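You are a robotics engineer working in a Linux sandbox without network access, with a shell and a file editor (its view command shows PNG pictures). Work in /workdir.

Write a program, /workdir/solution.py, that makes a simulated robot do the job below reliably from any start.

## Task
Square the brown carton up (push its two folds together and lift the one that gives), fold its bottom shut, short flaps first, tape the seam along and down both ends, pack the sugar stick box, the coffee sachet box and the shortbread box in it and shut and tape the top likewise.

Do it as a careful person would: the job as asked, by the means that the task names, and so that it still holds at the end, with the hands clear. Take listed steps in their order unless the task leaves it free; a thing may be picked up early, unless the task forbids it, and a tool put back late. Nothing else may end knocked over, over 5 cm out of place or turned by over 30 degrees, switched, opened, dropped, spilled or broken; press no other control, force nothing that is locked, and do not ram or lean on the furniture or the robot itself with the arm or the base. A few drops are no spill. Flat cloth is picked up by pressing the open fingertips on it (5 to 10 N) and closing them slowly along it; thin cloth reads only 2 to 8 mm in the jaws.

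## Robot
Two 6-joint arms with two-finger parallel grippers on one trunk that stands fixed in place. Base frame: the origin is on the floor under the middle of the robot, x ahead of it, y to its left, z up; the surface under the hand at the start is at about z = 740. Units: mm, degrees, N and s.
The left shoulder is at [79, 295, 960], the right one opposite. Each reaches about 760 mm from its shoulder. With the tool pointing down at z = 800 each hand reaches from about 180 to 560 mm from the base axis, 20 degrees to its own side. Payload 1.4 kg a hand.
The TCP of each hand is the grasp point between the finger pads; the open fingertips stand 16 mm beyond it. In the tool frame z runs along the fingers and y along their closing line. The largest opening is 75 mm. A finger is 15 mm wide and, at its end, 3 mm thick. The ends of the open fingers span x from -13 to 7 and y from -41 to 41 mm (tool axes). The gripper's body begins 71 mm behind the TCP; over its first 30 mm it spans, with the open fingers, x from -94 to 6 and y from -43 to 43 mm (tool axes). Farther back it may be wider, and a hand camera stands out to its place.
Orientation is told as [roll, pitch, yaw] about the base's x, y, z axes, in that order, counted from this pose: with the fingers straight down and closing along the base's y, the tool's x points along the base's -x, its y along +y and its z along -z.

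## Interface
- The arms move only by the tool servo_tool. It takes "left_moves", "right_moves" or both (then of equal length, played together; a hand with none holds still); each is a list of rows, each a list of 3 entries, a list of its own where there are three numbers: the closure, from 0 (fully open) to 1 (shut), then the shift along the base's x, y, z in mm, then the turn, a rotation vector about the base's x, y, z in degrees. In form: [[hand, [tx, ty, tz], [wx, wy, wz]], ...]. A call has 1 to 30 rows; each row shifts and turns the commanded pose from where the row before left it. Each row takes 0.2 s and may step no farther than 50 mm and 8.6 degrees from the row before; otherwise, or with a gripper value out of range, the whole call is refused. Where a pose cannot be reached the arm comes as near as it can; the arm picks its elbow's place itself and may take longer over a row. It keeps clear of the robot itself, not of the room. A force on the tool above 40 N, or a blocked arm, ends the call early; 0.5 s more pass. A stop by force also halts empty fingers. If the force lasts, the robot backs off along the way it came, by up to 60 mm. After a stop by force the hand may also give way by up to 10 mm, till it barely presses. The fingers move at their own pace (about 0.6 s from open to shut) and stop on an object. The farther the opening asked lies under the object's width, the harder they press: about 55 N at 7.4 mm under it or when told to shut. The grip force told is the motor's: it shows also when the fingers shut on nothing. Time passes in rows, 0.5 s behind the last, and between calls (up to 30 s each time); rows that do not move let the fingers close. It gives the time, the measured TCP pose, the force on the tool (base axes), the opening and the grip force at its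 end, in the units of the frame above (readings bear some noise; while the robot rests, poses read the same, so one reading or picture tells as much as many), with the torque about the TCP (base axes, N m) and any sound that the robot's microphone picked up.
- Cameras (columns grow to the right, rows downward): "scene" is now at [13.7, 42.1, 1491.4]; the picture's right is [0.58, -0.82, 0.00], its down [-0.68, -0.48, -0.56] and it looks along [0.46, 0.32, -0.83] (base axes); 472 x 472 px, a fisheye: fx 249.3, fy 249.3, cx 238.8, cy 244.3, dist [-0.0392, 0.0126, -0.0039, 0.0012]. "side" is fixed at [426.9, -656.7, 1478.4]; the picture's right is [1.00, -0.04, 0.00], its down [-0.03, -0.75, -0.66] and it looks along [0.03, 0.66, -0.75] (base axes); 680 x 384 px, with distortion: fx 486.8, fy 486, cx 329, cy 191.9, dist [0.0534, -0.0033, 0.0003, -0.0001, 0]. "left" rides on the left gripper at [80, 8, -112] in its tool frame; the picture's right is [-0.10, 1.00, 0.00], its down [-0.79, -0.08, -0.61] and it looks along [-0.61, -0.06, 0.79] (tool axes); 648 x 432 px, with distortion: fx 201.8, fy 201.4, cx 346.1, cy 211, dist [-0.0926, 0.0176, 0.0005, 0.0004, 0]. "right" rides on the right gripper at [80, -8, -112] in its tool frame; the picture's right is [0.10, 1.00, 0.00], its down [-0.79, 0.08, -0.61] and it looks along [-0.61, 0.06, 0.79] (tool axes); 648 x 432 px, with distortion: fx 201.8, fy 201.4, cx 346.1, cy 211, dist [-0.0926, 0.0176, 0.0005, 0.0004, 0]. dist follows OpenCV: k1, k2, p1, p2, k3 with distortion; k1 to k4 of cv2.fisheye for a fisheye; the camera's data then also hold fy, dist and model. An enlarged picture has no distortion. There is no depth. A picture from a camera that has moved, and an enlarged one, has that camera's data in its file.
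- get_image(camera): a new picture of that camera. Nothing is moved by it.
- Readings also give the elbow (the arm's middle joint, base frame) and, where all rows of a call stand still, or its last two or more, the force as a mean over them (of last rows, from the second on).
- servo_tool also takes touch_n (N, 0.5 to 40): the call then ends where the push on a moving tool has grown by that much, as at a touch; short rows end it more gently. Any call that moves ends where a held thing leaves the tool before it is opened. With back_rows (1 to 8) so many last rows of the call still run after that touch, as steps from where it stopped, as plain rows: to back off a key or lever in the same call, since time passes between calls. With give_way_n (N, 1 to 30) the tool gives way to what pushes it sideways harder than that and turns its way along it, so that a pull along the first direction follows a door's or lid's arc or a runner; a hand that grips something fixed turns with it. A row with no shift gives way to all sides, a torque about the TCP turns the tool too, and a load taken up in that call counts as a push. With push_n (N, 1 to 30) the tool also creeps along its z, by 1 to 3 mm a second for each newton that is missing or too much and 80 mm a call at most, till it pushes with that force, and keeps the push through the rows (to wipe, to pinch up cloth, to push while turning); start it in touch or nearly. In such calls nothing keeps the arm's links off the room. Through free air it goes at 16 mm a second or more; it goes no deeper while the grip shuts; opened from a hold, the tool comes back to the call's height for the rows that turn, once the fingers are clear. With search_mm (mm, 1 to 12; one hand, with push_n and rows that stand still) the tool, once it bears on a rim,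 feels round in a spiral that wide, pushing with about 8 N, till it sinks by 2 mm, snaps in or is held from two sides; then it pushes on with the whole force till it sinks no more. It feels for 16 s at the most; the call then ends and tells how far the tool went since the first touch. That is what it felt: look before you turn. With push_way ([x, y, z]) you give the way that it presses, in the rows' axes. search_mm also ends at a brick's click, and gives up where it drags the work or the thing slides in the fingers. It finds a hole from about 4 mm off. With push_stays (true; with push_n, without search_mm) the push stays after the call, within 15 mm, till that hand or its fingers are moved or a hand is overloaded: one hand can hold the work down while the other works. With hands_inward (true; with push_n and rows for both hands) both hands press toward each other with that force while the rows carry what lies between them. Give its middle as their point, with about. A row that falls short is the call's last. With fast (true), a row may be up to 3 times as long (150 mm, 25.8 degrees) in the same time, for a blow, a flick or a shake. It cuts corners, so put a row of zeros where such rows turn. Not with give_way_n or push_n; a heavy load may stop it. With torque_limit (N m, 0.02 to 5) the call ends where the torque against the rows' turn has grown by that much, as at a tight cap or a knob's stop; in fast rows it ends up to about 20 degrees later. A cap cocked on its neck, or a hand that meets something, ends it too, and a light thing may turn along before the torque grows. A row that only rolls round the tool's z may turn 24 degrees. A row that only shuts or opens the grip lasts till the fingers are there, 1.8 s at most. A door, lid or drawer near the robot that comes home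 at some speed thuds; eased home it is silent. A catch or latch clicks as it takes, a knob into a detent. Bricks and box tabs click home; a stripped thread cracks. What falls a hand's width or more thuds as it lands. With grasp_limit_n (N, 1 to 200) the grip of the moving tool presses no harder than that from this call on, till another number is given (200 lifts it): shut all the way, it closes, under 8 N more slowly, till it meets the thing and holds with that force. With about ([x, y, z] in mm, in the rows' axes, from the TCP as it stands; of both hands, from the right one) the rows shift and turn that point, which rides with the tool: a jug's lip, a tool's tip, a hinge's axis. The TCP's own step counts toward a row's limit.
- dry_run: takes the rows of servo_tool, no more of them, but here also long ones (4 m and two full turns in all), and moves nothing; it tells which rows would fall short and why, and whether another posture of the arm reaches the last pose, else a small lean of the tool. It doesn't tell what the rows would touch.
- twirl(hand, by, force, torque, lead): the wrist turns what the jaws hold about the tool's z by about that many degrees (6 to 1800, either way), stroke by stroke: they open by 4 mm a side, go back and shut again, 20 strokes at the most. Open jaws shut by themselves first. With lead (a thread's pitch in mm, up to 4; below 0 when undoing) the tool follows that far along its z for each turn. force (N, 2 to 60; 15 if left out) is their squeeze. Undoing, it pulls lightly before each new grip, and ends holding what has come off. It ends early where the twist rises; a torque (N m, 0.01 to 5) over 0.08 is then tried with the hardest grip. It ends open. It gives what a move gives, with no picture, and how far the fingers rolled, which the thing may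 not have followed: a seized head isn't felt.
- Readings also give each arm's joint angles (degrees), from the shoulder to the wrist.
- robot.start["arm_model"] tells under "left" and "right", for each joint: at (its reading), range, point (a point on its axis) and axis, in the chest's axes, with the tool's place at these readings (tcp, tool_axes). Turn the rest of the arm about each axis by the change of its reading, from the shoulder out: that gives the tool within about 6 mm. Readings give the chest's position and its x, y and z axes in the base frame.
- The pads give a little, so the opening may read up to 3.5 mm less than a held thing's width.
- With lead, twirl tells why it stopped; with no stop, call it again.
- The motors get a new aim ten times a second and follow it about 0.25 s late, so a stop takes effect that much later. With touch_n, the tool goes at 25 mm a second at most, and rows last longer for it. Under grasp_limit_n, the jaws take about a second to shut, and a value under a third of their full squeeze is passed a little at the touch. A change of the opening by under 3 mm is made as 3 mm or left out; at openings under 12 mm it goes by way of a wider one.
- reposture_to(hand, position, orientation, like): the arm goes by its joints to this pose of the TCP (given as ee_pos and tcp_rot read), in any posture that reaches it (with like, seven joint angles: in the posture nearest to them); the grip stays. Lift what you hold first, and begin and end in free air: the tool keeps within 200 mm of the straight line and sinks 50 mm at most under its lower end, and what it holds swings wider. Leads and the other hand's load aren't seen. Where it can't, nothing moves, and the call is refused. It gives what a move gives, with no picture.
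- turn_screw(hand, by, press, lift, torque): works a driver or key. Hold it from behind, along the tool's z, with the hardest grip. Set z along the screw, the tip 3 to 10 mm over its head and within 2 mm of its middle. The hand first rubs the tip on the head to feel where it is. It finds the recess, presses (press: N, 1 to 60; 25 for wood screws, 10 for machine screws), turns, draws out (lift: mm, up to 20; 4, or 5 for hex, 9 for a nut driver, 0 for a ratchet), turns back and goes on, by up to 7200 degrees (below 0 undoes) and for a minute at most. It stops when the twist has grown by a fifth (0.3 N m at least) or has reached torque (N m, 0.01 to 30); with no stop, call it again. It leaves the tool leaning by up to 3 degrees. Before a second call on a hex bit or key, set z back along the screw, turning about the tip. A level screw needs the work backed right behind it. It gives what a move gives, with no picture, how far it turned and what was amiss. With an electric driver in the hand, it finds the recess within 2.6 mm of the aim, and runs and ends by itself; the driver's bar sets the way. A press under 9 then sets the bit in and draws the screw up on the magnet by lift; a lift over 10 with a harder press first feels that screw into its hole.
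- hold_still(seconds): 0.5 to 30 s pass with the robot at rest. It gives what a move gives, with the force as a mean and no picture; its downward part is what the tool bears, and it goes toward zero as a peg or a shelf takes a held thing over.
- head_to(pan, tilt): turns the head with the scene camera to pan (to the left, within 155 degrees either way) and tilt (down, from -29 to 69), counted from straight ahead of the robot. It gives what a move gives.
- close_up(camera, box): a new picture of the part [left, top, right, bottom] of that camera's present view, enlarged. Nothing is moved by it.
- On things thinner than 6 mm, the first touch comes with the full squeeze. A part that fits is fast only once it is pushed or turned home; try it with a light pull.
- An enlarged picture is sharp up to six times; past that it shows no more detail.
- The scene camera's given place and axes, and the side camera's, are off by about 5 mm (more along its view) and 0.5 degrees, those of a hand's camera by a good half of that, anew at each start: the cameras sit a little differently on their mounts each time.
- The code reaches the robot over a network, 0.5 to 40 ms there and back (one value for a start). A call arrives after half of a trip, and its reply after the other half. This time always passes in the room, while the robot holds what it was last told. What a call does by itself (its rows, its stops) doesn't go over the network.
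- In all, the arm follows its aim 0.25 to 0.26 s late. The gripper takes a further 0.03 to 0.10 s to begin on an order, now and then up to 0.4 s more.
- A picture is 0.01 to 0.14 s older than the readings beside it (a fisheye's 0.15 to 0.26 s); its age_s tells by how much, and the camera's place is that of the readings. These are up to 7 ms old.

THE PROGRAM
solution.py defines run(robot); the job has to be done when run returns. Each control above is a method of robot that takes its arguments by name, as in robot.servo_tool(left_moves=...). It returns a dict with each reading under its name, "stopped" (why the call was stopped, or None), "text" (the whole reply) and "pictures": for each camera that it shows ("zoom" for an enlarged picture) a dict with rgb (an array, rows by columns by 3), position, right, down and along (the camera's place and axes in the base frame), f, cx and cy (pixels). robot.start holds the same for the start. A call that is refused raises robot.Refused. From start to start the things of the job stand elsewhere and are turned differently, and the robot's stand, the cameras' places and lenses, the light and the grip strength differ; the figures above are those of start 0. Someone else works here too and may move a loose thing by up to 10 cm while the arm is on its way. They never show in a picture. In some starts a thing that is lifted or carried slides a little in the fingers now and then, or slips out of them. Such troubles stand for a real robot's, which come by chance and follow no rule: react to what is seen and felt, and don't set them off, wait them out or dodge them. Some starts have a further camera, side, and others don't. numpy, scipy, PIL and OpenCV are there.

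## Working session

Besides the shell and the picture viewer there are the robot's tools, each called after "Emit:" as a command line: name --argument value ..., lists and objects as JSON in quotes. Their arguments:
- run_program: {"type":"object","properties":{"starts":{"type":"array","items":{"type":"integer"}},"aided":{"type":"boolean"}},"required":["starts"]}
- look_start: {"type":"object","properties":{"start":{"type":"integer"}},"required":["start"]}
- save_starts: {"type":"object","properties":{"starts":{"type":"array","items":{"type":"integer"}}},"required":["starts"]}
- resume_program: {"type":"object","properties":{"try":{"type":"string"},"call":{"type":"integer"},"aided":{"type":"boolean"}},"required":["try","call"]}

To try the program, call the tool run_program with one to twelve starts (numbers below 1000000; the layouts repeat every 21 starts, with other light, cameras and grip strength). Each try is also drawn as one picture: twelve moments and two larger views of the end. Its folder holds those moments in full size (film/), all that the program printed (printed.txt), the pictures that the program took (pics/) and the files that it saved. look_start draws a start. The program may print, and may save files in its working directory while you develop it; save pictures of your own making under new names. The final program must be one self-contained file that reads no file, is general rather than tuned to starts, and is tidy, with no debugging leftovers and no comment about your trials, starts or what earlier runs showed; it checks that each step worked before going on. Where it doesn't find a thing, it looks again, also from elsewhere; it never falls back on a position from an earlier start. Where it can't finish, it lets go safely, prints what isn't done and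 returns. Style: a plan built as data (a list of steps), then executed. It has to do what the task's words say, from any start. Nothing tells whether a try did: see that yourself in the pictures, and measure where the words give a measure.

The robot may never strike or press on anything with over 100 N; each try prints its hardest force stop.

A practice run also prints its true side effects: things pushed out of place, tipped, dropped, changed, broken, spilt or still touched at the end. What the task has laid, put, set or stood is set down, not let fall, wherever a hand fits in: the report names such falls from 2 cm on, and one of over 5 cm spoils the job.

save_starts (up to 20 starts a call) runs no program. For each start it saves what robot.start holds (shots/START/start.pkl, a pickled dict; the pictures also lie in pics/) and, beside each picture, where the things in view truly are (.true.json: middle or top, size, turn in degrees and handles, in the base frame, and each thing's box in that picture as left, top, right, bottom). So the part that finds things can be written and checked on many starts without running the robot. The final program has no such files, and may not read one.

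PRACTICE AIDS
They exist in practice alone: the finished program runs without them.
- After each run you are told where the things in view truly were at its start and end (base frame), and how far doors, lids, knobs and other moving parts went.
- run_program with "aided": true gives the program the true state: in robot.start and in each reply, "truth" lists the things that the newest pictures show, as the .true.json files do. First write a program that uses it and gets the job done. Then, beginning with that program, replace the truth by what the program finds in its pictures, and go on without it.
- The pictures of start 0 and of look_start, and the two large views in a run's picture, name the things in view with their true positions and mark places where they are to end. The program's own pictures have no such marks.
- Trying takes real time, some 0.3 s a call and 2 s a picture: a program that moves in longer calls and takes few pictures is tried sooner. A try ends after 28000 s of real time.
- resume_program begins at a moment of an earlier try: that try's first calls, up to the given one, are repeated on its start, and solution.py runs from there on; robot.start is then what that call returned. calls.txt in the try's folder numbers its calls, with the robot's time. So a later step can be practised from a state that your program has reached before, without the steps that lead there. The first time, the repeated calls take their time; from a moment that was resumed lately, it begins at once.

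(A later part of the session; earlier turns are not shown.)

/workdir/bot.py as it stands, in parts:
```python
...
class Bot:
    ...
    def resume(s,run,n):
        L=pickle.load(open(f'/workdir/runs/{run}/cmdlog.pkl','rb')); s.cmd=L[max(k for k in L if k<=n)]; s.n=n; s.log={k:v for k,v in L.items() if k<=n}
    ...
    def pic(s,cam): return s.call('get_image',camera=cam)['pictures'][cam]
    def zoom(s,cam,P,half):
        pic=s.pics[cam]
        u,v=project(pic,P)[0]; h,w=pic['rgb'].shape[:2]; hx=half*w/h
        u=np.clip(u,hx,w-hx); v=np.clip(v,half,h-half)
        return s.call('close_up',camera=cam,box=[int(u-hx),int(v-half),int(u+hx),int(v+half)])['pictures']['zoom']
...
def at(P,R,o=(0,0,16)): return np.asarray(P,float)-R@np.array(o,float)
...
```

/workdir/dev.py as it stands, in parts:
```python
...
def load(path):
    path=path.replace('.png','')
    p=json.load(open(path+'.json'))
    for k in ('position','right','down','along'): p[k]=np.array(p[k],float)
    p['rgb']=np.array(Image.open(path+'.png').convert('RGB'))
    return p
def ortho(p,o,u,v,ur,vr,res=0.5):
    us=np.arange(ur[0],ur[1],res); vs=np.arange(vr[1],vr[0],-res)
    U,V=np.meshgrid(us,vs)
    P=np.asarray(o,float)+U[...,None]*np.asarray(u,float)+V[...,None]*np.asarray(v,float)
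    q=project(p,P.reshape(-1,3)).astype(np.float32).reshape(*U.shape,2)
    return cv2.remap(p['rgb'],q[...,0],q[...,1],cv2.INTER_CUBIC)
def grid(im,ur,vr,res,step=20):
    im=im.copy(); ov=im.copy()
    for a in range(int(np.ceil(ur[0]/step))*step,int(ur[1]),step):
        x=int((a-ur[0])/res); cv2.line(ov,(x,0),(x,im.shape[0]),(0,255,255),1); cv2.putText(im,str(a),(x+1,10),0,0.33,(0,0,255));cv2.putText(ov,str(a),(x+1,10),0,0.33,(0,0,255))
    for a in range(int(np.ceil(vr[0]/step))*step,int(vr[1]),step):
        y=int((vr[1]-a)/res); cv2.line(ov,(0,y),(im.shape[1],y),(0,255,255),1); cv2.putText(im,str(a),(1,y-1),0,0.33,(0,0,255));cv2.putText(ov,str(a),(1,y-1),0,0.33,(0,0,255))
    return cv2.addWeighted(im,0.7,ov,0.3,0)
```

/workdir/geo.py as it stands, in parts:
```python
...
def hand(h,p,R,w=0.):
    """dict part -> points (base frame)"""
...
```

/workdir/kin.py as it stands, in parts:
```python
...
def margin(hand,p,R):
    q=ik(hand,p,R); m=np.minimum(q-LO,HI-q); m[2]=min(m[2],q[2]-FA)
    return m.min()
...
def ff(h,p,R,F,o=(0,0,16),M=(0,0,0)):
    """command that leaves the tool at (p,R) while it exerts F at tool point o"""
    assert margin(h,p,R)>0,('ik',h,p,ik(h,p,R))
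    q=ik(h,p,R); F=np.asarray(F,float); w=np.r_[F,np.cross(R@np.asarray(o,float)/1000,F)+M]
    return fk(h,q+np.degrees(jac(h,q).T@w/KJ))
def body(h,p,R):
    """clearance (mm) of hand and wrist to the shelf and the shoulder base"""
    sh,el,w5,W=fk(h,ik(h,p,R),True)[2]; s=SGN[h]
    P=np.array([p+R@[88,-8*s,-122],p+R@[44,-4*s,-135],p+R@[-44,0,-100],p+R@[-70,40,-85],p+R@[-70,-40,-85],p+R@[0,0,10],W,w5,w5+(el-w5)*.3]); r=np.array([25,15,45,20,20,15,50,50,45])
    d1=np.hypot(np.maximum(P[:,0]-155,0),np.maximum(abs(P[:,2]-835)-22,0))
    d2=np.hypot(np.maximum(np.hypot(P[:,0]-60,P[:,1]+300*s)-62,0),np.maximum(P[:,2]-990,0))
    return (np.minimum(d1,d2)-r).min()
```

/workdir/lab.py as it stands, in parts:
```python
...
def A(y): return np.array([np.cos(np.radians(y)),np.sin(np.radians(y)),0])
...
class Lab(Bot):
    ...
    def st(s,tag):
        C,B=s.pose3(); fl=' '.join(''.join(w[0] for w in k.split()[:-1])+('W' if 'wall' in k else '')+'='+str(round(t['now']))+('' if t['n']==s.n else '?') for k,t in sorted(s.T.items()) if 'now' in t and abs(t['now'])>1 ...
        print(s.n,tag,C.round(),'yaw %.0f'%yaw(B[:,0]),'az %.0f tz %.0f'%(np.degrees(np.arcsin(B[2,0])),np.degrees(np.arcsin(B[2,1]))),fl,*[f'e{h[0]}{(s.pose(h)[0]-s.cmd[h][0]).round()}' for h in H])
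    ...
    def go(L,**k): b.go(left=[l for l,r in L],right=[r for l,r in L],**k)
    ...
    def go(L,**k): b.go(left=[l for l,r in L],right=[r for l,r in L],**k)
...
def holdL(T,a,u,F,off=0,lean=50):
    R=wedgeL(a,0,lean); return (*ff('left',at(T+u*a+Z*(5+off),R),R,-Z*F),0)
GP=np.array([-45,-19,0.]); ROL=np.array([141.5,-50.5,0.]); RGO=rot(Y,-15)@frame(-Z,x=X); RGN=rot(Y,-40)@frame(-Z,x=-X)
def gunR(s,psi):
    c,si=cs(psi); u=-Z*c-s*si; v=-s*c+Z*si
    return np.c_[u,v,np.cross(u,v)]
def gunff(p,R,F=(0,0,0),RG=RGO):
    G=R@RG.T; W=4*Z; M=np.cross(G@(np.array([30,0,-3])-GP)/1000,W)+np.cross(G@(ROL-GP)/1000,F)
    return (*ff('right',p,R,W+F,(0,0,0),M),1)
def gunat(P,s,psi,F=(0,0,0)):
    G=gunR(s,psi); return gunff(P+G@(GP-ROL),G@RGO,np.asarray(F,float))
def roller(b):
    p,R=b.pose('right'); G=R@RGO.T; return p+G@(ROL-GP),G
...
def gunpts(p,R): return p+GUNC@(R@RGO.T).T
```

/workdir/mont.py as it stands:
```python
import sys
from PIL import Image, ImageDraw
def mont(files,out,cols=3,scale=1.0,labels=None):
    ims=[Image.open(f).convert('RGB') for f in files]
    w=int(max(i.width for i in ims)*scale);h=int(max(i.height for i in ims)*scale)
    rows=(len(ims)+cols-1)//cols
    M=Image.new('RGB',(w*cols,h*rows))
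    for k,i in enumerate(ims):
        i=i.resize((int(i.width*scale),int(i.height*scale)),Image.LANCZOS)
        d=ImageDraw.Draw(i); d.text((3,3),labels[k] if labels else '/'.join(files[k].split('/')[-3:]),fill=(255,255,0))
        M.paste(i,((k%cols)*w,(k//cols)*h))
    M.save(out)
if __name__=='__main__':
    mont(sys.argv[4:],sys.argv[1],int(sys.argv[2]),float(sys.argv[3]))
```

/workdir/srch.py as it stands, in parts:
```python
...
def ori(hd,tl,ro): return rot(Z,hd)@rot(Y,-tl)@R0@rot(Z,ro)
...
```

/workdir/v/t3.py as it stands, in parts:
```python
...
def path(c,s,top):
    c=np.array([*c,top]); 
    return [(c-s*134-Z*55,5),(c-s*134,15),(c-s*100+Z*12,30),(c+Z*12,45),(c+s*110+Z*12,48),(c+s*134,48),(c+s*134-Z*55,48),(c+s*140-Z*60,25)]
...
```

View /workdir/v/a.png

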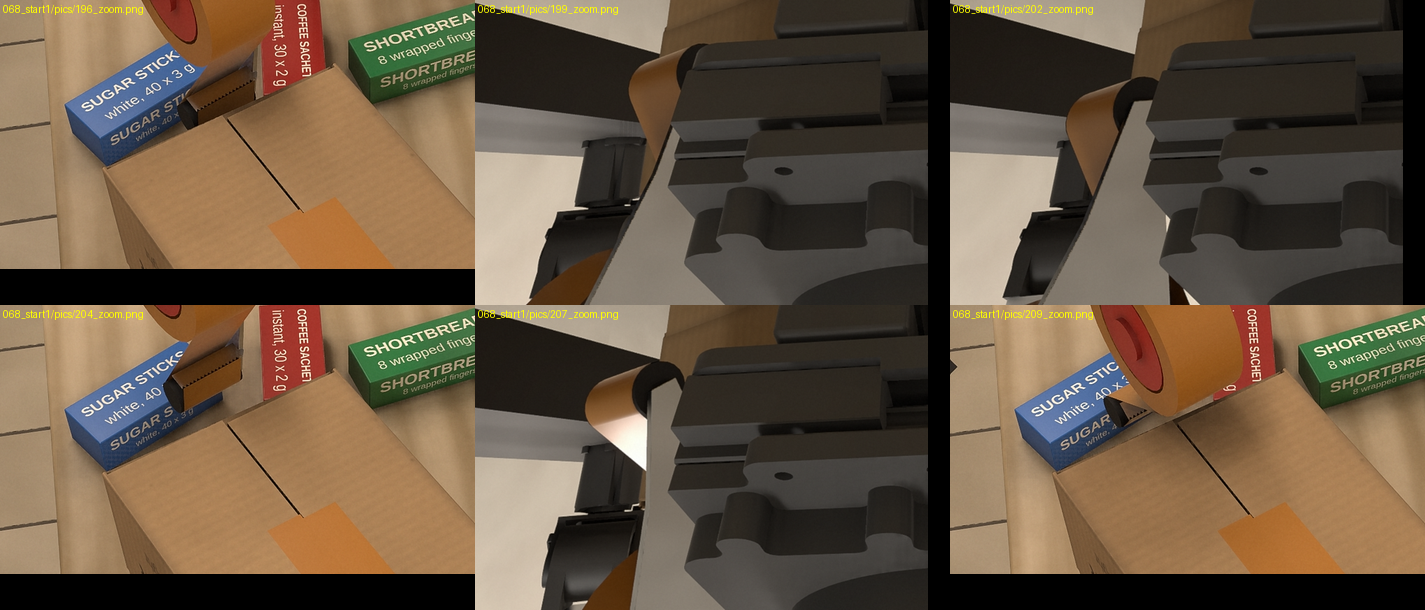

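```bash
cd /workdir && cat lib0.py dev.py | head -70; cat runs/068_start1/pics/196_zoom.json
```

```text
import numpy as np, json, pickle, time, cv2
from scipy.spatial.transform import Rotation as Rot
def project(p, P):
    P=np.atleast_2d(np.asarray(P,float))-p['position']
    x,y,z=P@p['right'],P@p['down'],P@p['along']
    d=p.get('dist')
    if p.get('model')=='fisheye':
        r=np.hypot(x,y); th=np.arctan2(r,z); t2=th*th
        s=th*(1+d[0]*t2+d[1]*t2**2+d[2]*t2**3+d[3]*t2**4)/np.maximum(r,1e-9)
        u,v=x*s,y*s
    else:
        u,v=x/z,y/z
        if d is not None:
            r2=u*u+v*v; k=1+d[0]*r2+d[1]*r2**2+d[4]*r2**3
            u,v=u*k+2*d[2]*u*v+d[3]*(r2+2*u*u), v*k+d[2]*(r2+2*v*v)+2*d[3]*u*v
    return np.c_[p['cx']+p['f']*u,p['cy']+p.get('fy',p['f'])*v]
def zoom_at(robot,cam,pic,P,half):
    u,v=project(pic,P)[0]
    h,w=pic['rgb'].shape[:2]
    hx=half*w/h
    return robot.close_up(camera=cam,box=[int(max(0,u-hx)),int(max(0,v-half)),int(min(w,u+hx)),int(min(h,v+half))])
import json, numpy as np, cv2
from PIL import Image
from lib0 import project
def load(path):
    path=path.replace('.png','')
    p=json.load(open(path+'.json'))
    for k in ('position','right','down','along'): p[k]=np.array(p[k],float)
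    p['rgb']=np.array(Image.open(path+'.png').convert('RGB'))
    return p
def ortho(p,o,u,v,ur,vr,res=0.5):
    us=np.arange(ur[0],ur[1],res); vs=np.arange(vr[1],vr[0],-res)
    U,V=np.meshgrid(us,vs)
    P=np.asarray(o,float)+U[...,None]*np.asarray(u,float)+V[...,None]*np.asarray(v,float)
    q=project(p,P.reshape(-1,3)).astype(np.float32).reshape(*U.shape,2)
    return cv2.remap(p['rgb'],q[...,0],q[...,1],cv2.INTER_CUBIC)
def grid(im,ur,vr,res,step=20):
    im=im.copy(); ov=im.copy()
    for a in range(int(np.ceil(ur[0]/step))*step,int(ur[1]),step):
        x=int((a-ur[0])/res); cv2.line(ov,(x,0),(x,im.shape[0]),(0,255,255),1); cv2.putText(im,str(a),(x+1,10),0,0.33,(0,0,255));cv2.putText(ov,str(a),(x+1,10),0,0.33,(0,0,255))
    for a in range(int(np.ceil(vr[0]/step))*step,int(vr[1]),step):
        y=int((vr[1]-a)/res); cv2.line(ov,(0,y),(im.shape[1],y),(0,255,255),1); cv2.putText(im,str(a),(1,y-1),0,0.33,(0,0,255));cv2.putText(ov,str(a),(1,y-1),0,0.33,(0,0,255))
    return cv2.addWeighted(im,0.7,ov,0.3,0)
{"position": [372.4, -590.1, 1540.6], "right": [0.9817, -0.1905, 0.0], "down": [-0.1584, -0.8163, -0.5555], "along": [0.1058, 0.5454, -0.8315], "f": 1776.7, "cx": 512.1, "cy": 446.9, "age_s": 0.02}
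```

```bash
cd /workdir && cat > v/t21.py <<'E'
import sys; sys.path.insert(0,'/workdir')
from lab import *; from dev import *
a=A(-68); n=np.cross(Z,a)
ims=[]
for f,T in (('runs/068_start1/pics/195_side',[434,-122,929]),('runs/068_start1/pics/196_zoom',[434,-122,929])):
    p=load(f); ims.append(grid(ortho(p,T,a,n,(-140,140),(-100,100),.4),(-140,140),(-100,100),.4))
Image.fromarray(np.hstack(ims)).save('v/a.png')
E
ls runs/068_start1/pics | head -8; python3 v/t21.py
```

```text
194_zoom.json
194_zoom.png
195_side.json
195_side.png
196_zoom.json
196_zoom.png
198_left.json
198_left.png
```

View /workdir/v/a.png

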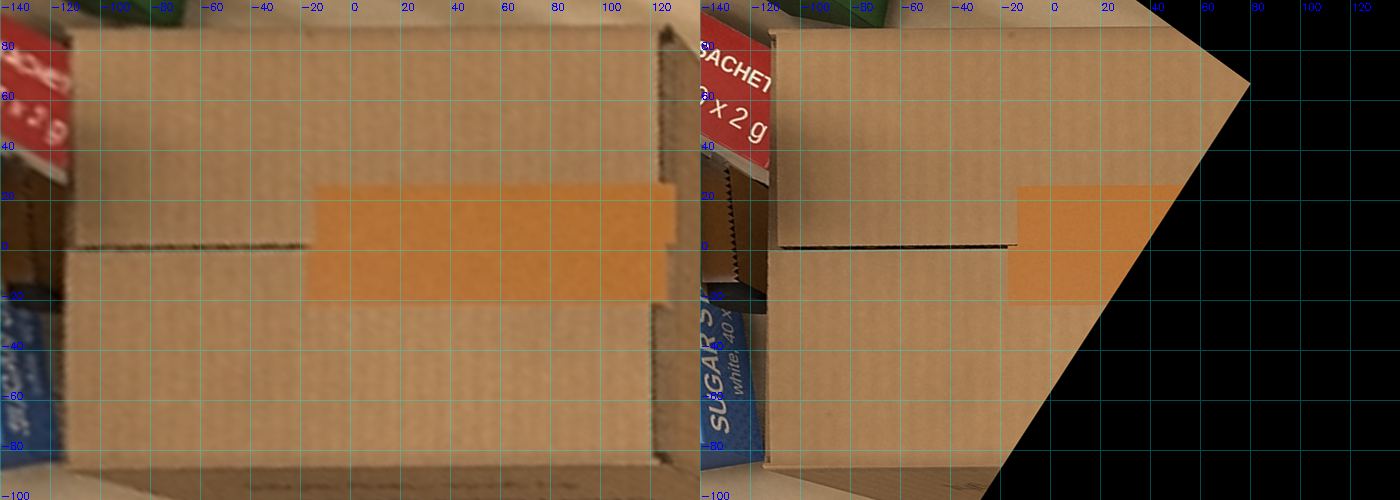

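```bash
cd /workdir
cat > solution.py <<'E'
import sys; sys.path.insert(0,'/workdir')
from lab import *
def run(robot):
    b=Lab(robot); b.resume('064_start1',123)
    a=A(-68); n=np.cross(Z,a); T=np.array([429,-106,931.]); s=-a; b.nomT=T,a
    g=lambda u,z,psi,F=(0,0,0),no=6:gunat(T+u*a+z*Z+no*n,s,psi,F)
    def look(tag):
        P,G=roller(b); b.pic('side'); b.zoom('side',P+a*20,40); t=b.T.get('red tape gun',{}); b.st(f"{tag} roller(u,n,z)={np.array([(P-T)@a,(P-T)@n,(P-T)[2]])} psi={np.degrees(np.arctan2(G[:,0]@a,-G[2,0])):.0f} {t.get('yaw'),t.get('tilt')} F{b.F('right')}")
        print('     ',[l for l in b.r['text'].split('\n') if 'sound' in l or 'heard' in l])
    p,R,_=holdL(T,a,-75,0,10,52); R2=ori(-90,45,0)
    b.go(left=[(p-a*45,R,0),(p-a*130+Z*20,R,0),(np.array([500,260,880.]),R2,0)],step=25,turn=8)
    for u,F in ((-10,6),(-30,5),(-50,4),(-70,3),(-90,2)):
        b.go(right=g(u,5,30,-Z*F),step=6); look(F)
    for u,ps in ((-90,40),(-105,48),(-120,48)):
        b.go(right=g(u,5,ps,-Z*9),step=6); look(ps)
    b.go(right=g(-120,40,48),step=6); look('up')
E
python3 dry.py | cut -c1-100 | grep -v roller | grep -v '\[\]'
```

```text
(no output)
```

Emit:
resume_program --try "064_start1" --call 123 --aided true

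```text
start 1: the program ran to its end; ended at 398 s after 28 calls; force stops 0; side effects: order gun is still touched; picture: runs/069_start1/film.png
truly, at the start (base frame, mm): brown carton middle [471.0, -60.0, 742.0], turned -88.0 degrees; sugar stick box middle [330.0, 179.0, 758.0], turned 31.0 degrees; brown carton inside top [427.0, -62.0, 828.0], turned -88.0 degrees; coffee sachet box middle [462.0, 197.0, 760.0], turned -97.0 degrees; shortbread box middle [582.0, 190.0, 757.0], turned 12.0 degrees; brown carton left bottom flap middle [380.0, -29.0, 749.0], turned to 0.0 degrees (shut 90.0, open 0.0); brown carton front bottom flap middle [377.0, -64.0, 742.0], turned to 0.0 degrees (shut 90.0, open 0.0); brown carton back bottom flap middle [384.0, -234.0, 752.0], turned to 0.0 degrees (shut 90.0, open 0.0); brown carton left wall middle [470.0, -25.0, 749.0], turned to 2.0 degrees (shut 90.0, open 0.0); brown carton right bottom flap middle [390.0, -269.0, 745.0], turned to -0.0 degrees (shut 90.0, open 0.0); brown carton back wall middle [478.0, -230.0, 752.0], turned to 178.0 degrees (shut 90.0, open 0.0); brown carton left top flap middle [559.0, -21.0, 749.0], turned to 0.0 degrees (shut 90.0, open 0.0); brown carton right wall middle [480.0, -265.0, 745.0], turned to 2.0 degrees (shut 90.0, open 0.0); brown carton front top flap middle [565.0, -56.0, 742.0], turned to 0.0 degrees (shut 90.0, open 0.0); brown carton back top flap middle [572.0, -226.0, 752.0], turned to 0.0 degrees (shut 90.0, open 0.0); brown carton right top flap middle [570.0, -261.0, 745.0], turned to -0.0 degrees (shut 90.0, open 0.0)
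truly, at the end (base frame, mm): brown carton middle [349.0, -137.0, 876.0], turned -68.0 degrees; sugar stick box middle [330.0, 179.0, 758.0], turned 31.0 degrees; brown carton inside top [429.0, -104.0, 921.0], turned -68.0 degrees; coffee sachet box middle [462.0, 198.0, 760.0], turned -96.0 degrees; shortbread box middle [582.0, 190.0, 757.0], turned 12.0 degrees; red tape gun middle [372.0, 82.0, 1090.0], turned -63.0 degrees; brown carton left bottom flap middle [399.0, -33.0, 921.0], turned to 92.7 degrees (shut 90.0, open 0.0); brown carton left wall middle [384.0, 7.0, 876.0], turned to 88.7 degrees (shut 90.0, open 0.0); brown carton left top flap middle [384.0, 7.0, 787.0], turned to -0.0 degrees (shut 90.0, open 0.0); brown carton back bottom flap middle [471.0, -91.0, 927.0], turned to 90.3 degrees (shut 90.0, open 0.0); brown carton front bottom flap middle [389.0, -121.0, 927.0], turned to 90.2 degrees (shut 90.0, open 0.0); brown carton back wall middle [511.0, -75.0, 876.0], turned to 91.3 degrees (shut 90.0, open 0.0); brown carton right bottom flap middle [460.0, -178.0, 923.0], turned to 90.2 degrees (shut 90.0, open 0.0); brown carton front top flap middle [350.0, -136.0, 783.0], turned to 2.1 degrees (shut 90.0, open 0.0); brown carton right wall middle [476.0, -219.0, 876.0], turned to 88.7 degrees (shut 90.0, open 0.0)
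truly, parts that move: brown carton left bottom flap turns from 90 (shut) to 0 (open) degrees: 0 at the start, 0 to 92.7 on the way, 92.7 at the end; brown carton front bottom flap turns from 90 (shut) to 0 (open) degrees: 0 at the start, 0 to 90.4 on the way, 90.2 at the end; brown carton back bottom flap turns from 90 (shut) to 0 (open) degrees: 0 at the start, 0 to 90.3 on the way, 90.3 at the end; brown carton left wall turns from 90 (shut) to 0 (open) degrees: 2 at the start, 2 to 88.7 on the way, 88.7 at the end; brown carton right bottom flap turns from 90 (shut) to 0 (open) degrees: -0 at the start, -0 to 91 on the way, 90.2 at the end; brown carton back wall turns from 90 (shut) to 0 (open) degrees: 178 at the start, 91.3 to 178 on the way, 91.3 at the end; brown carton left top flap turns from 90 (shut) to 0 (open) degrees: 0 at the start, 0 to 0 on the way, -0 at the end; brown carton right wall turns from 90 (shut) to 0 (open) degrees: 2 at the start, 2 to 88.7 on the way, 88.7 at the end
127 6 roller(u,n,z)=[3.7 0.4 5. ] psi=32 (-63.0, 91) F[-0.1 -2.2  1.2] [ 429. -106.  876.] yaw -68 az 0 tz -90 bb=90 fb=90 ft=3 lb=93 lW=89 rb=91 el[1. 0. 2.] er[ 1. -9.  9.]
      ['heard: rip']
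130 5 roller(u,n,z)=[-19.5   3.1   5.8] psi=32 (-63.0, 91) F[-0.5 -2.8 -1. ] [ 429. -106.  876.] yaw -68 az 0 tz -90 bb=90 fb=90 ft=3 lb=93 lW=89 rb=91 el[1. 0. 2.] er[ 1. -6.  4.]
      []
133 4 roller(u,n,z)=[-41.9   4.5   6.4] psi=31 (-62.0, 92) F[-0.2 -2.9 -1.4] [ 429. -106.  876.] yaw -68 az 0 tz -90 bb=90 fb=90 ft=3 lb=93 lW=89 rb=91 el[1. 0. 2.] er[ 0. -5. -1.]
      []
136 3 roller(u,n,z)=[-60.8   5.3   7.1] psi=31 (-62.0, 92) F[-1.1 -4.2 -2.6] [ 429. -106.  876.] yaw -68 az 0 tz -90 bb=90 fb=90 ft=3 lb=93 lW=89 rb=90 el[1. 0. 2.] er[-0. -5. -6.]
      []
139 2 roller(u,n,z)=[-82.1   6.    8. ] psi=31 (-62.0, 92) F[-0.6 -3.4 -2.5] [ 429. -106.  876.] yaw -68 az 0 tz -90 bb=90 fb=90 ft=3 lb=93 lW=89 rb=90 el[1. 0. 2.] er[ -0.  -4. -10.]
      []
142 40 roller(u,n,z)=[-87.5   5.1   4.8] psi=40 (-63.0, 91) F[-0.2 -3.7  3.2] [ 430. -106.  876.] yaw -68 az 0 tz -90 bb=90 fb=90 ft=3 lb=93 lW=89 rb=90 el[1. 0. 2.] er[ 2. -9. 22.]
      []
145 48 roller(u,n,z)=[-94.    1.9   3.3] psi=50 (-65.0, 90) F[-0.2 -4.   3.1] [ 430. -106.  876.] yaw -68 az 0 tz -90 bb=90 fb=90 ft=3 lb=93 lW=89 rb=90 el[1. 0. 2.] er[  3. -16.  15.]
      []
148 48 roller(u,n,z)=[-108.8    1.4    3.7] psi=50 (-65.0, 90) F[1.4 2.5 5.7] [ 430. -106.  876.] yaw -68 az 0 tz -90 bb=90 fb=90 ft=3 lb=93 lW=89 rb=90 el[1. 0. 2.] er[  3. -16.  15.]
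      ['heard: snap']
151 up roller(u,n,z)=[-120.5    6.8   30.9] psi=48 (-63.0, 90) F[ 0.6  0.3 -5.8] [ 430. -106.  876.] yaw -68 az 0 tz -90 bb=90 fb=90 ft=2 lb=93 lW=89 rb=90 el[1. 0. 2.] er[  0.   8. -29.]
      []
```

```bash
cd /workdir && python3 mont.py v/a.png 3 0.65 $(ls $(ls -d runs/* | tail -1)/pics/*zoom.png | tail -9)
```

```text
(no output)
```

View /workdir/v/a.png

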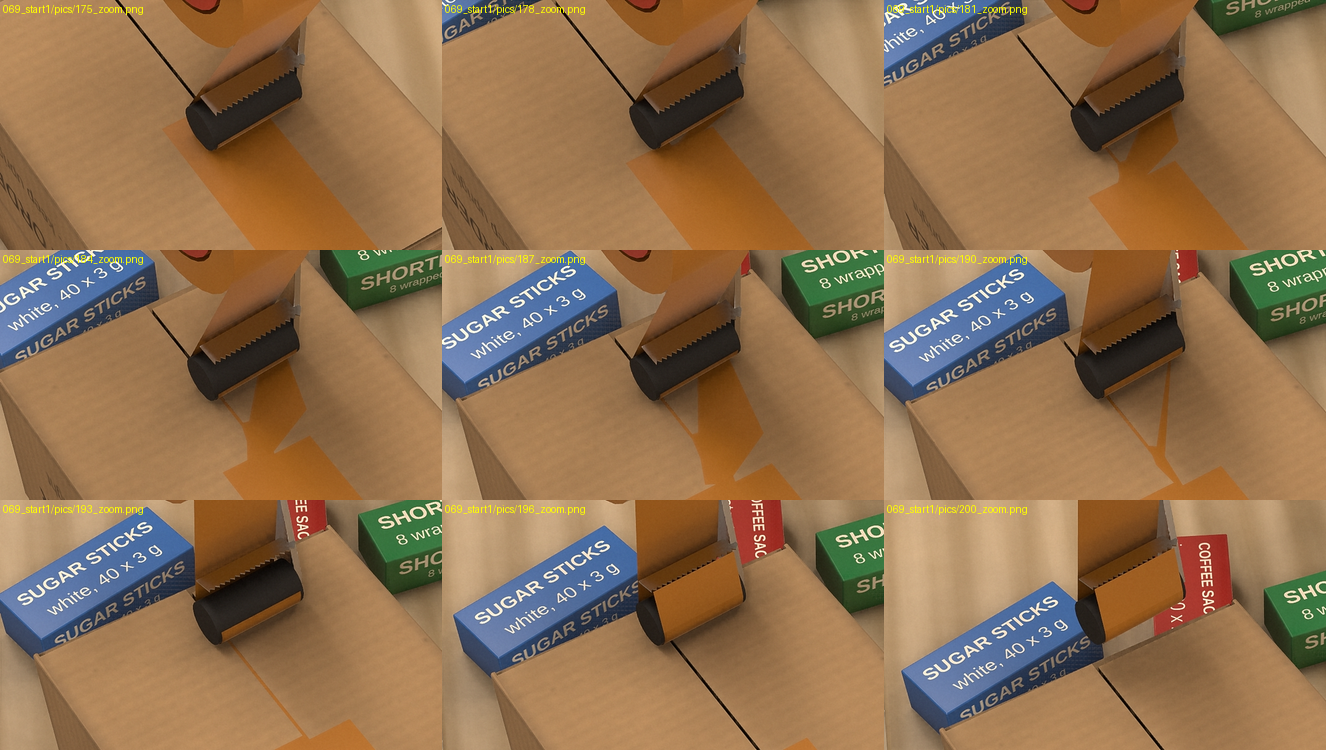

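```bash
cd /workdir
sed -i 's/no=6:gunat/no=-6:gunat/; s/for u,F in ((-10,6),(-30,5),(-50,4),(-70,3),(-90,2)):/for u,F in ((-10,5),(-30,3),(-50,2),(-70,1),(-85,0)):/; s/for u,ps in ((-90,40),(-105,48),(-120,48)):/for u,ps in ((-85,40),(-110,50),(-130,55)):/; s/-Z\*9/-Z*4/' solution.py; sed -i "s/g(-120,40,48)/g(-130,40,55)/" solution.py; python3 dry.py | cut -c1-100 | grep -v roller | grep -v '\[\]'
```

```text
(no output)
```

Emit:
resume_program --try "064_start1" --call 123 --aided true

```text
start 1: the program ran to its end; ended at 398 s after 28 calls; force stops 0; side effects: order gun is still touched; picture: runs/070_start1/film.png
truly, at the start (base frame, mm): brown carton middle [471.0, -60.0, 742.0], turned -88.0 degrees; sugar stick box middle [330.0, 179.0, 758.0], turned 31.0 degrees; brown carton inside top [427.0, -62.0, 828.0], turned -88.0 degrees; coffee sachet box middle [462.0, 197.0, 760.0], turned -97.0 degrees; shortbread box middle [582.0, 190.0, 757.0], turned 12.0 degrees; brown carton left bottom flap middle [380.0, -29.0, 749.0], turned to 0.0 degrees (shut 90.0, open 0.0); brown carton front bottom flap middle [377.0, -64.0, 742.0], turned to 0.0 degrees (shut 90.0, open 0.0); brown carton back bottom flap middle [384.0, -234.0, 752.0], turned to 0.0 degrees (shut 90.0, open 0.0); brown carton left wall middle [470.0, -25.0, 749.0], turned to 2.0 degrees (shut 90.0, open 0.0); brown carton right bottom flap middle [390.0, -269.0, 745.0], turned to -0.0 degrees (shut 90.0, open 0.0); brown carton back wall middle [478.0, -230.0, 752.0], turned to 178.0 degrees (shut 90.0, open 0.0); brown carton left top flap middle [559.0, -21.0, 749.0], turned to 0.0 degrees (shut 90.0, open 0.0); brown carton right wall middle [480.0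, -265.0, 745.0], turned to 2.0 degrees (shut 90.0, open 0.0); brown carton front top flap middle [565.0, -56.0, 742.0], turned to 0.0 degrees (shut 90.0, open 0.0); brown carton back top flap middle [572.0, -226.0, 752.0], turned to 0.0 degrees (shut 90.0, open 0.0); brown carton right top flap middle [570.0, -261.0, 745.0], turned to -0.0 degrees (shut 90.0, open 0.0)
truly, at the end (base frame, mm): brown carton middle [348.0, -137.0, 876.0], turned -68.0 degrees; sugar stick box middle [330.0, 179.0, 758.0], turned 31.0 degrees; brown carton inside top [428.0, -104.0, 921.0], turned -68.0 degrees; coffee sachet box middle [462.0, 198.0, 760.0], turned -96.0 degrees; shortbread box middle [582.0, 190.0, 757.0], turned 12.0 degrees; red tape gun middle [354.0, 103.0, 1081.0], turned -63.0 degrees; brown carton left bottom flap middle [399.0, -34.0, 921.0], turned to 92.7 degrees (shut 90.0, open 0.0); brown carton left wall middle [383.0, 7.0, 876.0], turned to 88.7 degrees (shut 90.0, open 0.0); brown carton left top flap middle [383.0, 7.0, 787.0], turned to -0.0 degrees (shut 90.0, open 0.0); brown carton front bottom flap middle [388.0, -121.0, 927.0], turned to 90.3 degrees (shut 90.0, open 0.0); brown carton back bottom flap middle [470.0, -91.0, 927.0], turned to 90.2 degrees (shut 90.0, open 0.0); brown carton back wall middle [510.0, -75.0, 876.0], turned to 91.3 degrees (shut 90.0, open 0.0); brown carton right bottom flap middle [460.0, -179.0, 923.0], turned to 90.3 degrees (shut 90.0, open 0.0); brown carton front top flap middle [350.0, -137.0, 783.0], turned to 2.1 degrees (shut 90.0, open 0.0); brown carton right wall middle [475.0, -219.0, 876.0], turned to 88.7 degrees (shut 90.0, open 0.0)
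truly, parts that move: brown carton left bottom flap turns from 90 (shut) to 0 (open) degrees: 0 at the start, 0 to 92.7 on the way, 92.7 at the end; brown carton front bottom flap turns from 90 (shut) to 0 (open) degrees: 0 at the start, 0 to 90.4 on the way, 90.3 at the end; brown carton back bottom flap turns from 90 (shut) to 0 (open) degrees: 0 at the start, 0 to 90.3 on the way, 90.2 at the end; brown carton left wall turns from 90 (shut) to 0 (open) degrees: 2 at the start, 2 to 88.7 on the way, 88.7 at the end; brown carton right bottom flap turns from 90 (shut) to 0 (open) degrees: -0 at the start, -0 to 91 on the way, 90.3 at the end; brown carton back wall turns from 90 (shut) to 0 (open) degrees: 178 at the start, 91.3 to 178 on the way, 91.3 at the end; brown carton left top flap turns from 90 (shut) to 0 (open) degrees: 0 at the start, 0 to 0 on the way, -0 at the end; brown carton right wall turns from 90 (shut) to 0 (open) degrees: 2 at the start, 2 to 88.7 on the way, 88.7 at the end
127 5 roller(u,n,z)=[-2.4 -7.   5.6] psi=31 (-62.0, 92) F[ 0.2 -3.   0.9] [ 429. -106.  876.] yaw -68 az 0 tz -90 bb=90 fb=90 ft=3 lb=93 lW=89 rb=91 el[1. 0. 2.] er[ 1. -4.  4.]
      ['heard: rip']
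130 3 roller(u,n,z)=[-23.2  -7.7   6.2] psi=31 (-62.0, 92) F[-1.1 -2.9 -1. ] [ 429. -106.  876.] yaw -68 az 0 tz -90 bb=90 fb=90 ft=3 lb=93 lW=89 rb=91 el[1. 0. 2.] er[-1. -4. -6.]
      ['heard: rip']
133 2 roller(u,n,z)=[-42.9  -7.    6.9] psi=31 (-62.0, 92) F[-0.3 -3.  -2.2] [ 429. -106.  876.] yaw -68 az 0 tz -90 bb=90 fb=90 ft=3 lb=93 lW=89 rb=91 el[1. 0. 2.] er[ -1.  -3. -11.]
      []
136 1 roller(u,n,z)=[-64.   -7.2   7.6] psi=31 (-62.0, 92) F[ 0.4 -2.7  0.9] [ 429. -106.  876.] yaw -68 az 0 tz -90 bb=90 fb=90 ft=3 lb=93 lW=89 rb=91 el[1. 0. 2.] er[ -2.  -2. -15.]
      []
139 0 roller(u,n,z)=[-78.6  -5.    8.2] psi=31 (-61.0, 92) F[-1.2 -4.8 -4.7] [ 429. -106.  876.] yaw -68 az 0 tz -90 bb=90 fb=90 ft=3 lb=93 lW=89 rb=91 el[1. 0. 2.] er[ -1.  -1. -19.]
      []
142 40 roller(u,n,z)=[-82.2  -6.3   6. ] psi=40 (-62.0, 91) F[-0.2 -2.1  0.4] [ 429. -106.  876.] yaw -68 az 0 tz -90 bb=90 fb=90 ft=3 lb=93 lW=89 rb=91 el[1. 0. 2.] er[ 0. -5. -0.]
      ['heard: snap, rip']
145 50 roller(u,n,z)=[-101.6   -7.1    5. ] psi=51 (-64.0, 90) F[-0.4 -2.6 -0.1] [ 429. -106.  876.] yaw -68 az 0 tz -90 bb=90 fb=90 ft=3 lb=93 lW=89 rb=90 el[1. 0. 2.] er[ 2. -7. -5.]
      ['heard: rip']
148 55 roller(u,n,z)=[-124.6   -7.1    4.6] psi=56 (-64.0, 90) F[-0.8 -4.5 -0.9] [ 429. -106.  876.] yaw -68 az 0 tz -90 bb=90 fb=90 ft=3 lb=93 lW=89 rb=90 el[1. 0. 2.] er[ 1. -6. -4.]
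      ['heard: rip']
151 up roller(u,n,z)=[-130.3   -3.6   32.7] psi=56 (-63.0, 90) F[ 1.5  9.2 -2.2] [ 429. -106.  876.] yaw -68 az 0 tz -90 bb=90 fb=90 ft=2 lb=93 lW=89 rb=90 el[1. 0. 2.] er[  1.   8. -27.]
      []
```

```bash
cd /workdir && python3 mont.py v/a.png 3 0.55 $(ls $(ls -d runs/* | tail -1)/pics/*zoom.png | tail -9)
```

```text
(no output)
```

View /workdir/v/a.png

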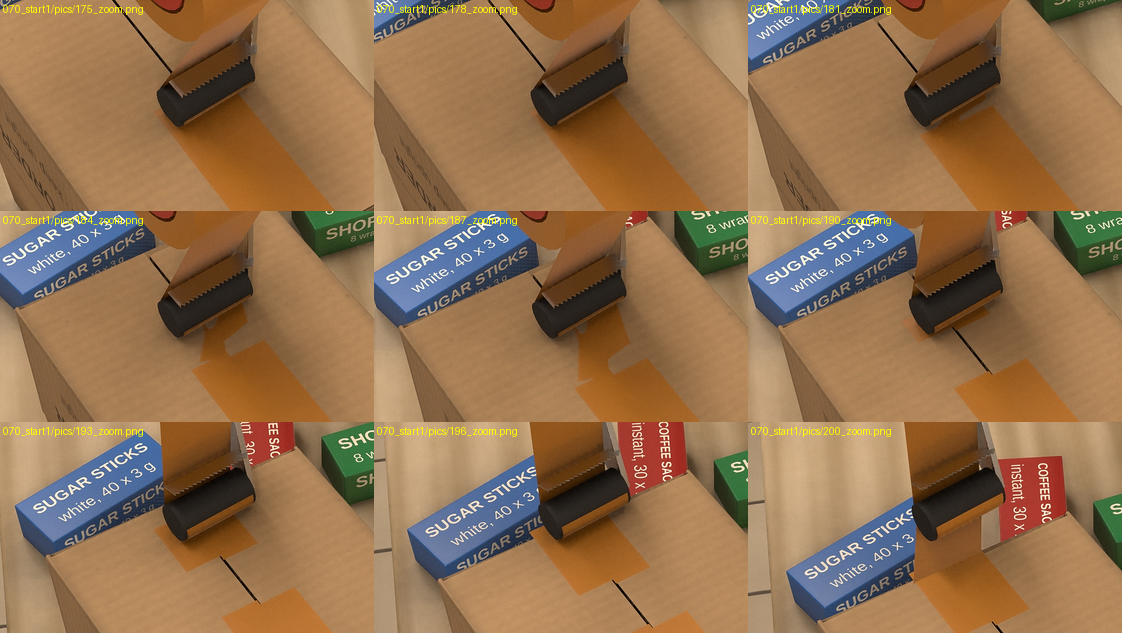

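```bash
cd /workdir
cat > v/t22.py <<'E'
import sys; sys.path.insert(0,'/workdir')
from lab import *
a=A(-68); n=np.cross(Z,a); T=np.array([426,-108,931.]); B=np.c_[a,n,Z]
for run in ('066_start1',):
  for h,p,R,q,F,M in pickle.load(open(f'runs/{run}/raw.pkl','rb')):
    pa,Ra=fk(h,q); dq=ik(h,p,R)-q; w=np.linalg.solve(jac(h,q).T,KJ*np.radians(dq))
    print(h,'tip',((pa+Ra@[0,0,16]-T)@B).round(1),'dq',dq.round(1),'F',(w[:3]@B).round(1),'M',(w[3:]@B*100).round(),'read',(F@B).round(1))
E
python3 v/t22.py
```

```text
left tip [-72.3   6.1  -3.2] dq [-0.3  3.6  3.2 10.   1.4  0.8] F [-1.1  1.9 -7.7] M [-72. 139. -59.] read [-0.8 -1.9  9.4]
right tip [159.9  18.7 129.3] dq [ 0.5 -1.2 -2.1 -4.5  0.7 -1. ] F [-1.3  4.6  6.4] M [-75. -32. -37.] read [5.7 7.3 0.6]
left tip [-69.2   5.2  -1.2] dq [0.1 3.3 2.9 9.5 2.  0.4] F [ 0.   0.8 -6.9] M [-41. 161. -44.] read [-0.4 -1.2 11.4]
right tip [142.   20.1 130.3] dq [ 1.3 -1.3 -1.8 -3.  -3.7  2.5] F [-3.8  2.5  6.6] M [-68.  33.   0.] read [ 4.1  0.8 -5.5]
left tip [-66.5   3.   -0.7] dq [-0.   3.2  2.6  9.3  1.9  0.2] F [ 1.   2.1 -5.7] M [-56. 197. -65.] read [-0.2 -0.3 10.8]
right tip [133.4  20.7 129.5] dq [ 1.4 -1.2 -1.9 -2.1 -4.7  3.2] F [-3.3  3.5  8.2] M [-135.   55.   29.] read [ 3.3  1.6 -3.4]
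left tip [-64.3   2.2   0.1] dq [0.1 3.  2.4 8.2 1.7 0.1] F [ 1.1  1.1 -5.8] M [-37. 165. -49.] read [-0.5 -0.9  7.9]
right tip [112.1  20.5 128.1] dq [ 1.3 -1.  -1.7 -1.8 -4.6  3. ] F [-3.   3.2  7.3] M [-119.   43.   35.] read [ 4.1  1.6 -4.1]
right tip [111.6  19.1 155.8] dq [ 1.2 -1.  -2.7 -1.9 -4.8  3.2] F [-1.2  6.6 12.5] M [-271.   57.   73.] read [ 4.  -1.4 -6.3]
left tip [-71.2   3.5  -2.4] dq [-0.2  3.6  3.  10.5  2.5  0.3] F [ 0.3  2.4 -6.5] M [-62. 211. -66.] read [ 1.2 -0.4 10.9]
right tip [112.3  19.9 192.8] dq [ 0.1 -1.1 -2.6 -4.3  0.  -1.3] F [ 1.   5.6 10.7] M [-187.   -4.   14.] read [ 0.9 -1.1 -6.6]
right tip [  9.7  11.6 140.6] dq [ 1.  -0.3 -2.  -4.  -1.2 -0.2] F [-5.8  6.3  6.1] M [-98. -20. -78.] read [-0.7  4.2 -0.2]
```

```bash
cd /workdir && cat > v/t23.py <<'E'
import sys; sys.path.insert(0,'/workdir')
from lab import *
from geo import hand
from scipy.spatial import cKDTree
from multiprocessing import Pool
def one(k):
    c,y=k; out=[]
    for zt in (929,844):
        a=A(y); n=np.cross(Z,a); T=np.r_[c,zt]; s=-a; G=[];HR=[]; mg=[]
        for u,z,psi,F in ((132,-35,5,s*5),(132,0,5,s*5),(100,12,15,-Z*6),(0,12,30,-Z*6),(-90,12,45,-Z*6),(-125,8,50,a*4),(-132,-35,50,a*5),(-132,-35,25,a*2)):
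            Gm=gunR(s,psi); p=T+u*a+z*Z+Gm@(GP-ROL); R=Gm@RGO; m=min(margin('right',p,R),body('right',p,R))
            if m<=0: return k,None
            pc,Rc,_=gunff(p,R,F); mg.append(min(m,margin('right',pc,Rc)))
            if u<-50:
                G.append(gunpts(p,R))
                for pp,RR in ((p,R),(pc,Rc)): HR.append(np.concatenate(list(hand('right',pp,RR,22).values())))
        tg=cKDTree(np.concatenate(G)); th=cKDTree(np.concatenate(HR)); W={'c':(T-Z*50,np.c_[a,n,Z],np.array([120,85,50]))}
        res=[]
        for u,v in ((-20,50),(30,50),(30,20),(70,30)):
            for hd in range(y-70,y-9,15):
              for tl in (15,25,35,45):
                for ro in (-90,-45,0,45,90):
                    R=ori(hd,tl,ro); p=at(T+u*a+v*n+Z*3,R); m=margin('left',p,R)
                    if m<8: continue
                    pc,Rc=ff('left',p,R,-Z*22); e=np.linalg.norm(pc-p)
                    if e>100: continue
                    m=min(m,margin('left',pc,Rc))
                    if m<8: continue
                    P=np.concatenate(list(hand('left',p,R,0).values())); cg=tg.query(P)[0].min()
                    if cg<10: continue
                    Pc=np.concatenate(list(hand('left',pc,Rc,0).values())); ch=min(th.query(P)[0].min(),th.query(Pc)[0].min())
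                    res.append((round(min(m,cg,ch-30)),u,v,hd-y,tl,ro,'m',round(m),'g',round(cg),'h',round(ch),'e',round(e)))
        out.append((round(min(mg)),max(res) if res else None))
    return k,out
if __name__=='__main__':
    K=[((x,yy),y) for y in (-60,-50,-40,-30) for x in (420,470) for yy in (-40,-100,-160)]
    for k,o in Pool(2).map(one,K): print(k,o)
E
time python3 v/t23.py
```

```text
((420, -40), -60) [(21, None), (21, None)]
((420, -100), -60) [(22, None), (22, None)]
((420, -160), -60) [(24, None), (24, None)]
((470, -40), -60) [(27, None), (27, None)]
((470, -100), -60) [(29, None), (29, None)]
((470, -160), -60) [(31, None), (31, None)]
((420, -40), -50) [(28, None), (28, (9, -20, 50, -55, 45, -45, 'm', 33, 'g', 15, 'h', 39, 'e', 98))]
((420, -100), -50) [(29, None), (29, None)]
((420, -160), -50) [(30, None), (25, None)]
((470, -40), -50) [(34, None), (34, None)]
((470, -100), -50) [(36, None), (36, None)]
((470, -160), -50) [(37, None), (30, None)]
((420, -40), -40) [(35, (28, -20, 50, -55, 45, -45, 'm', 31, 'g', 34, 'h', 58, 'e', 98)), (35, (26, -20, 50, -70, 45, -45, 'm', 26, 'g', 49, 'h', 73, 'e', 94))]
((420, -100), -40) [(35, (11, -20, 50, -40, 25, -45, 'm', 14, 'g', 13, 'h', 41, 'e', 96)), (27, (20, -20, 50, -70, 35, -45, 'm', 20, 'g', 37, 'h', 62, 'e', 99))]
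((420, -160), -40) [(27, None), (16, None)]
((470, -40), -40) [(43, None), (40, (0, -20, 50, -70, 35, 0, 'm', 16, 'g', 13, 'h', 30, 'e', 99))]
((470, -100), -40) [(35, None), (31, None)]
((470, -160), -40) [(28, None), (18, None)]
((420, -40), -30) [(35, (27, -20, 50, -70, 45, -45, 'm', 27, 'g', 49, 'h', 93, 'e', 94)), (29, (43, -20, 50, -70, 45, -45, 'm', 43, 'g', 49, 'h', 99, 'e', 96))]
((420, -100), -30) [(27, (15, -20, 50, -70, 35, -45, 'm', 15, 'g', 37, 'h', 91, 'e', 97)), (16, (26, -20, 50, -70, 25, -90, 'm', 26, 'g', 33, 'h', 63, 'e', 99))]
((420, -160), -30) None
((470, -40), -30) [(34, (13, -20, 50, -40, 25, -45, 'm', 18, 'g', 13, 'h', 48, 'e', 96)), (30, (24, -20, 50, -70, 35, -45, 'm', 24, 'g', 37, 'h', 66, 'e', 98))]
((470, -100), -30) [(27, None), (17, None)]
((470, -160), -30) [(20, None), (5, None)]
real	0m4.923s
user	0m8.744s
sys	0m0.140s
```

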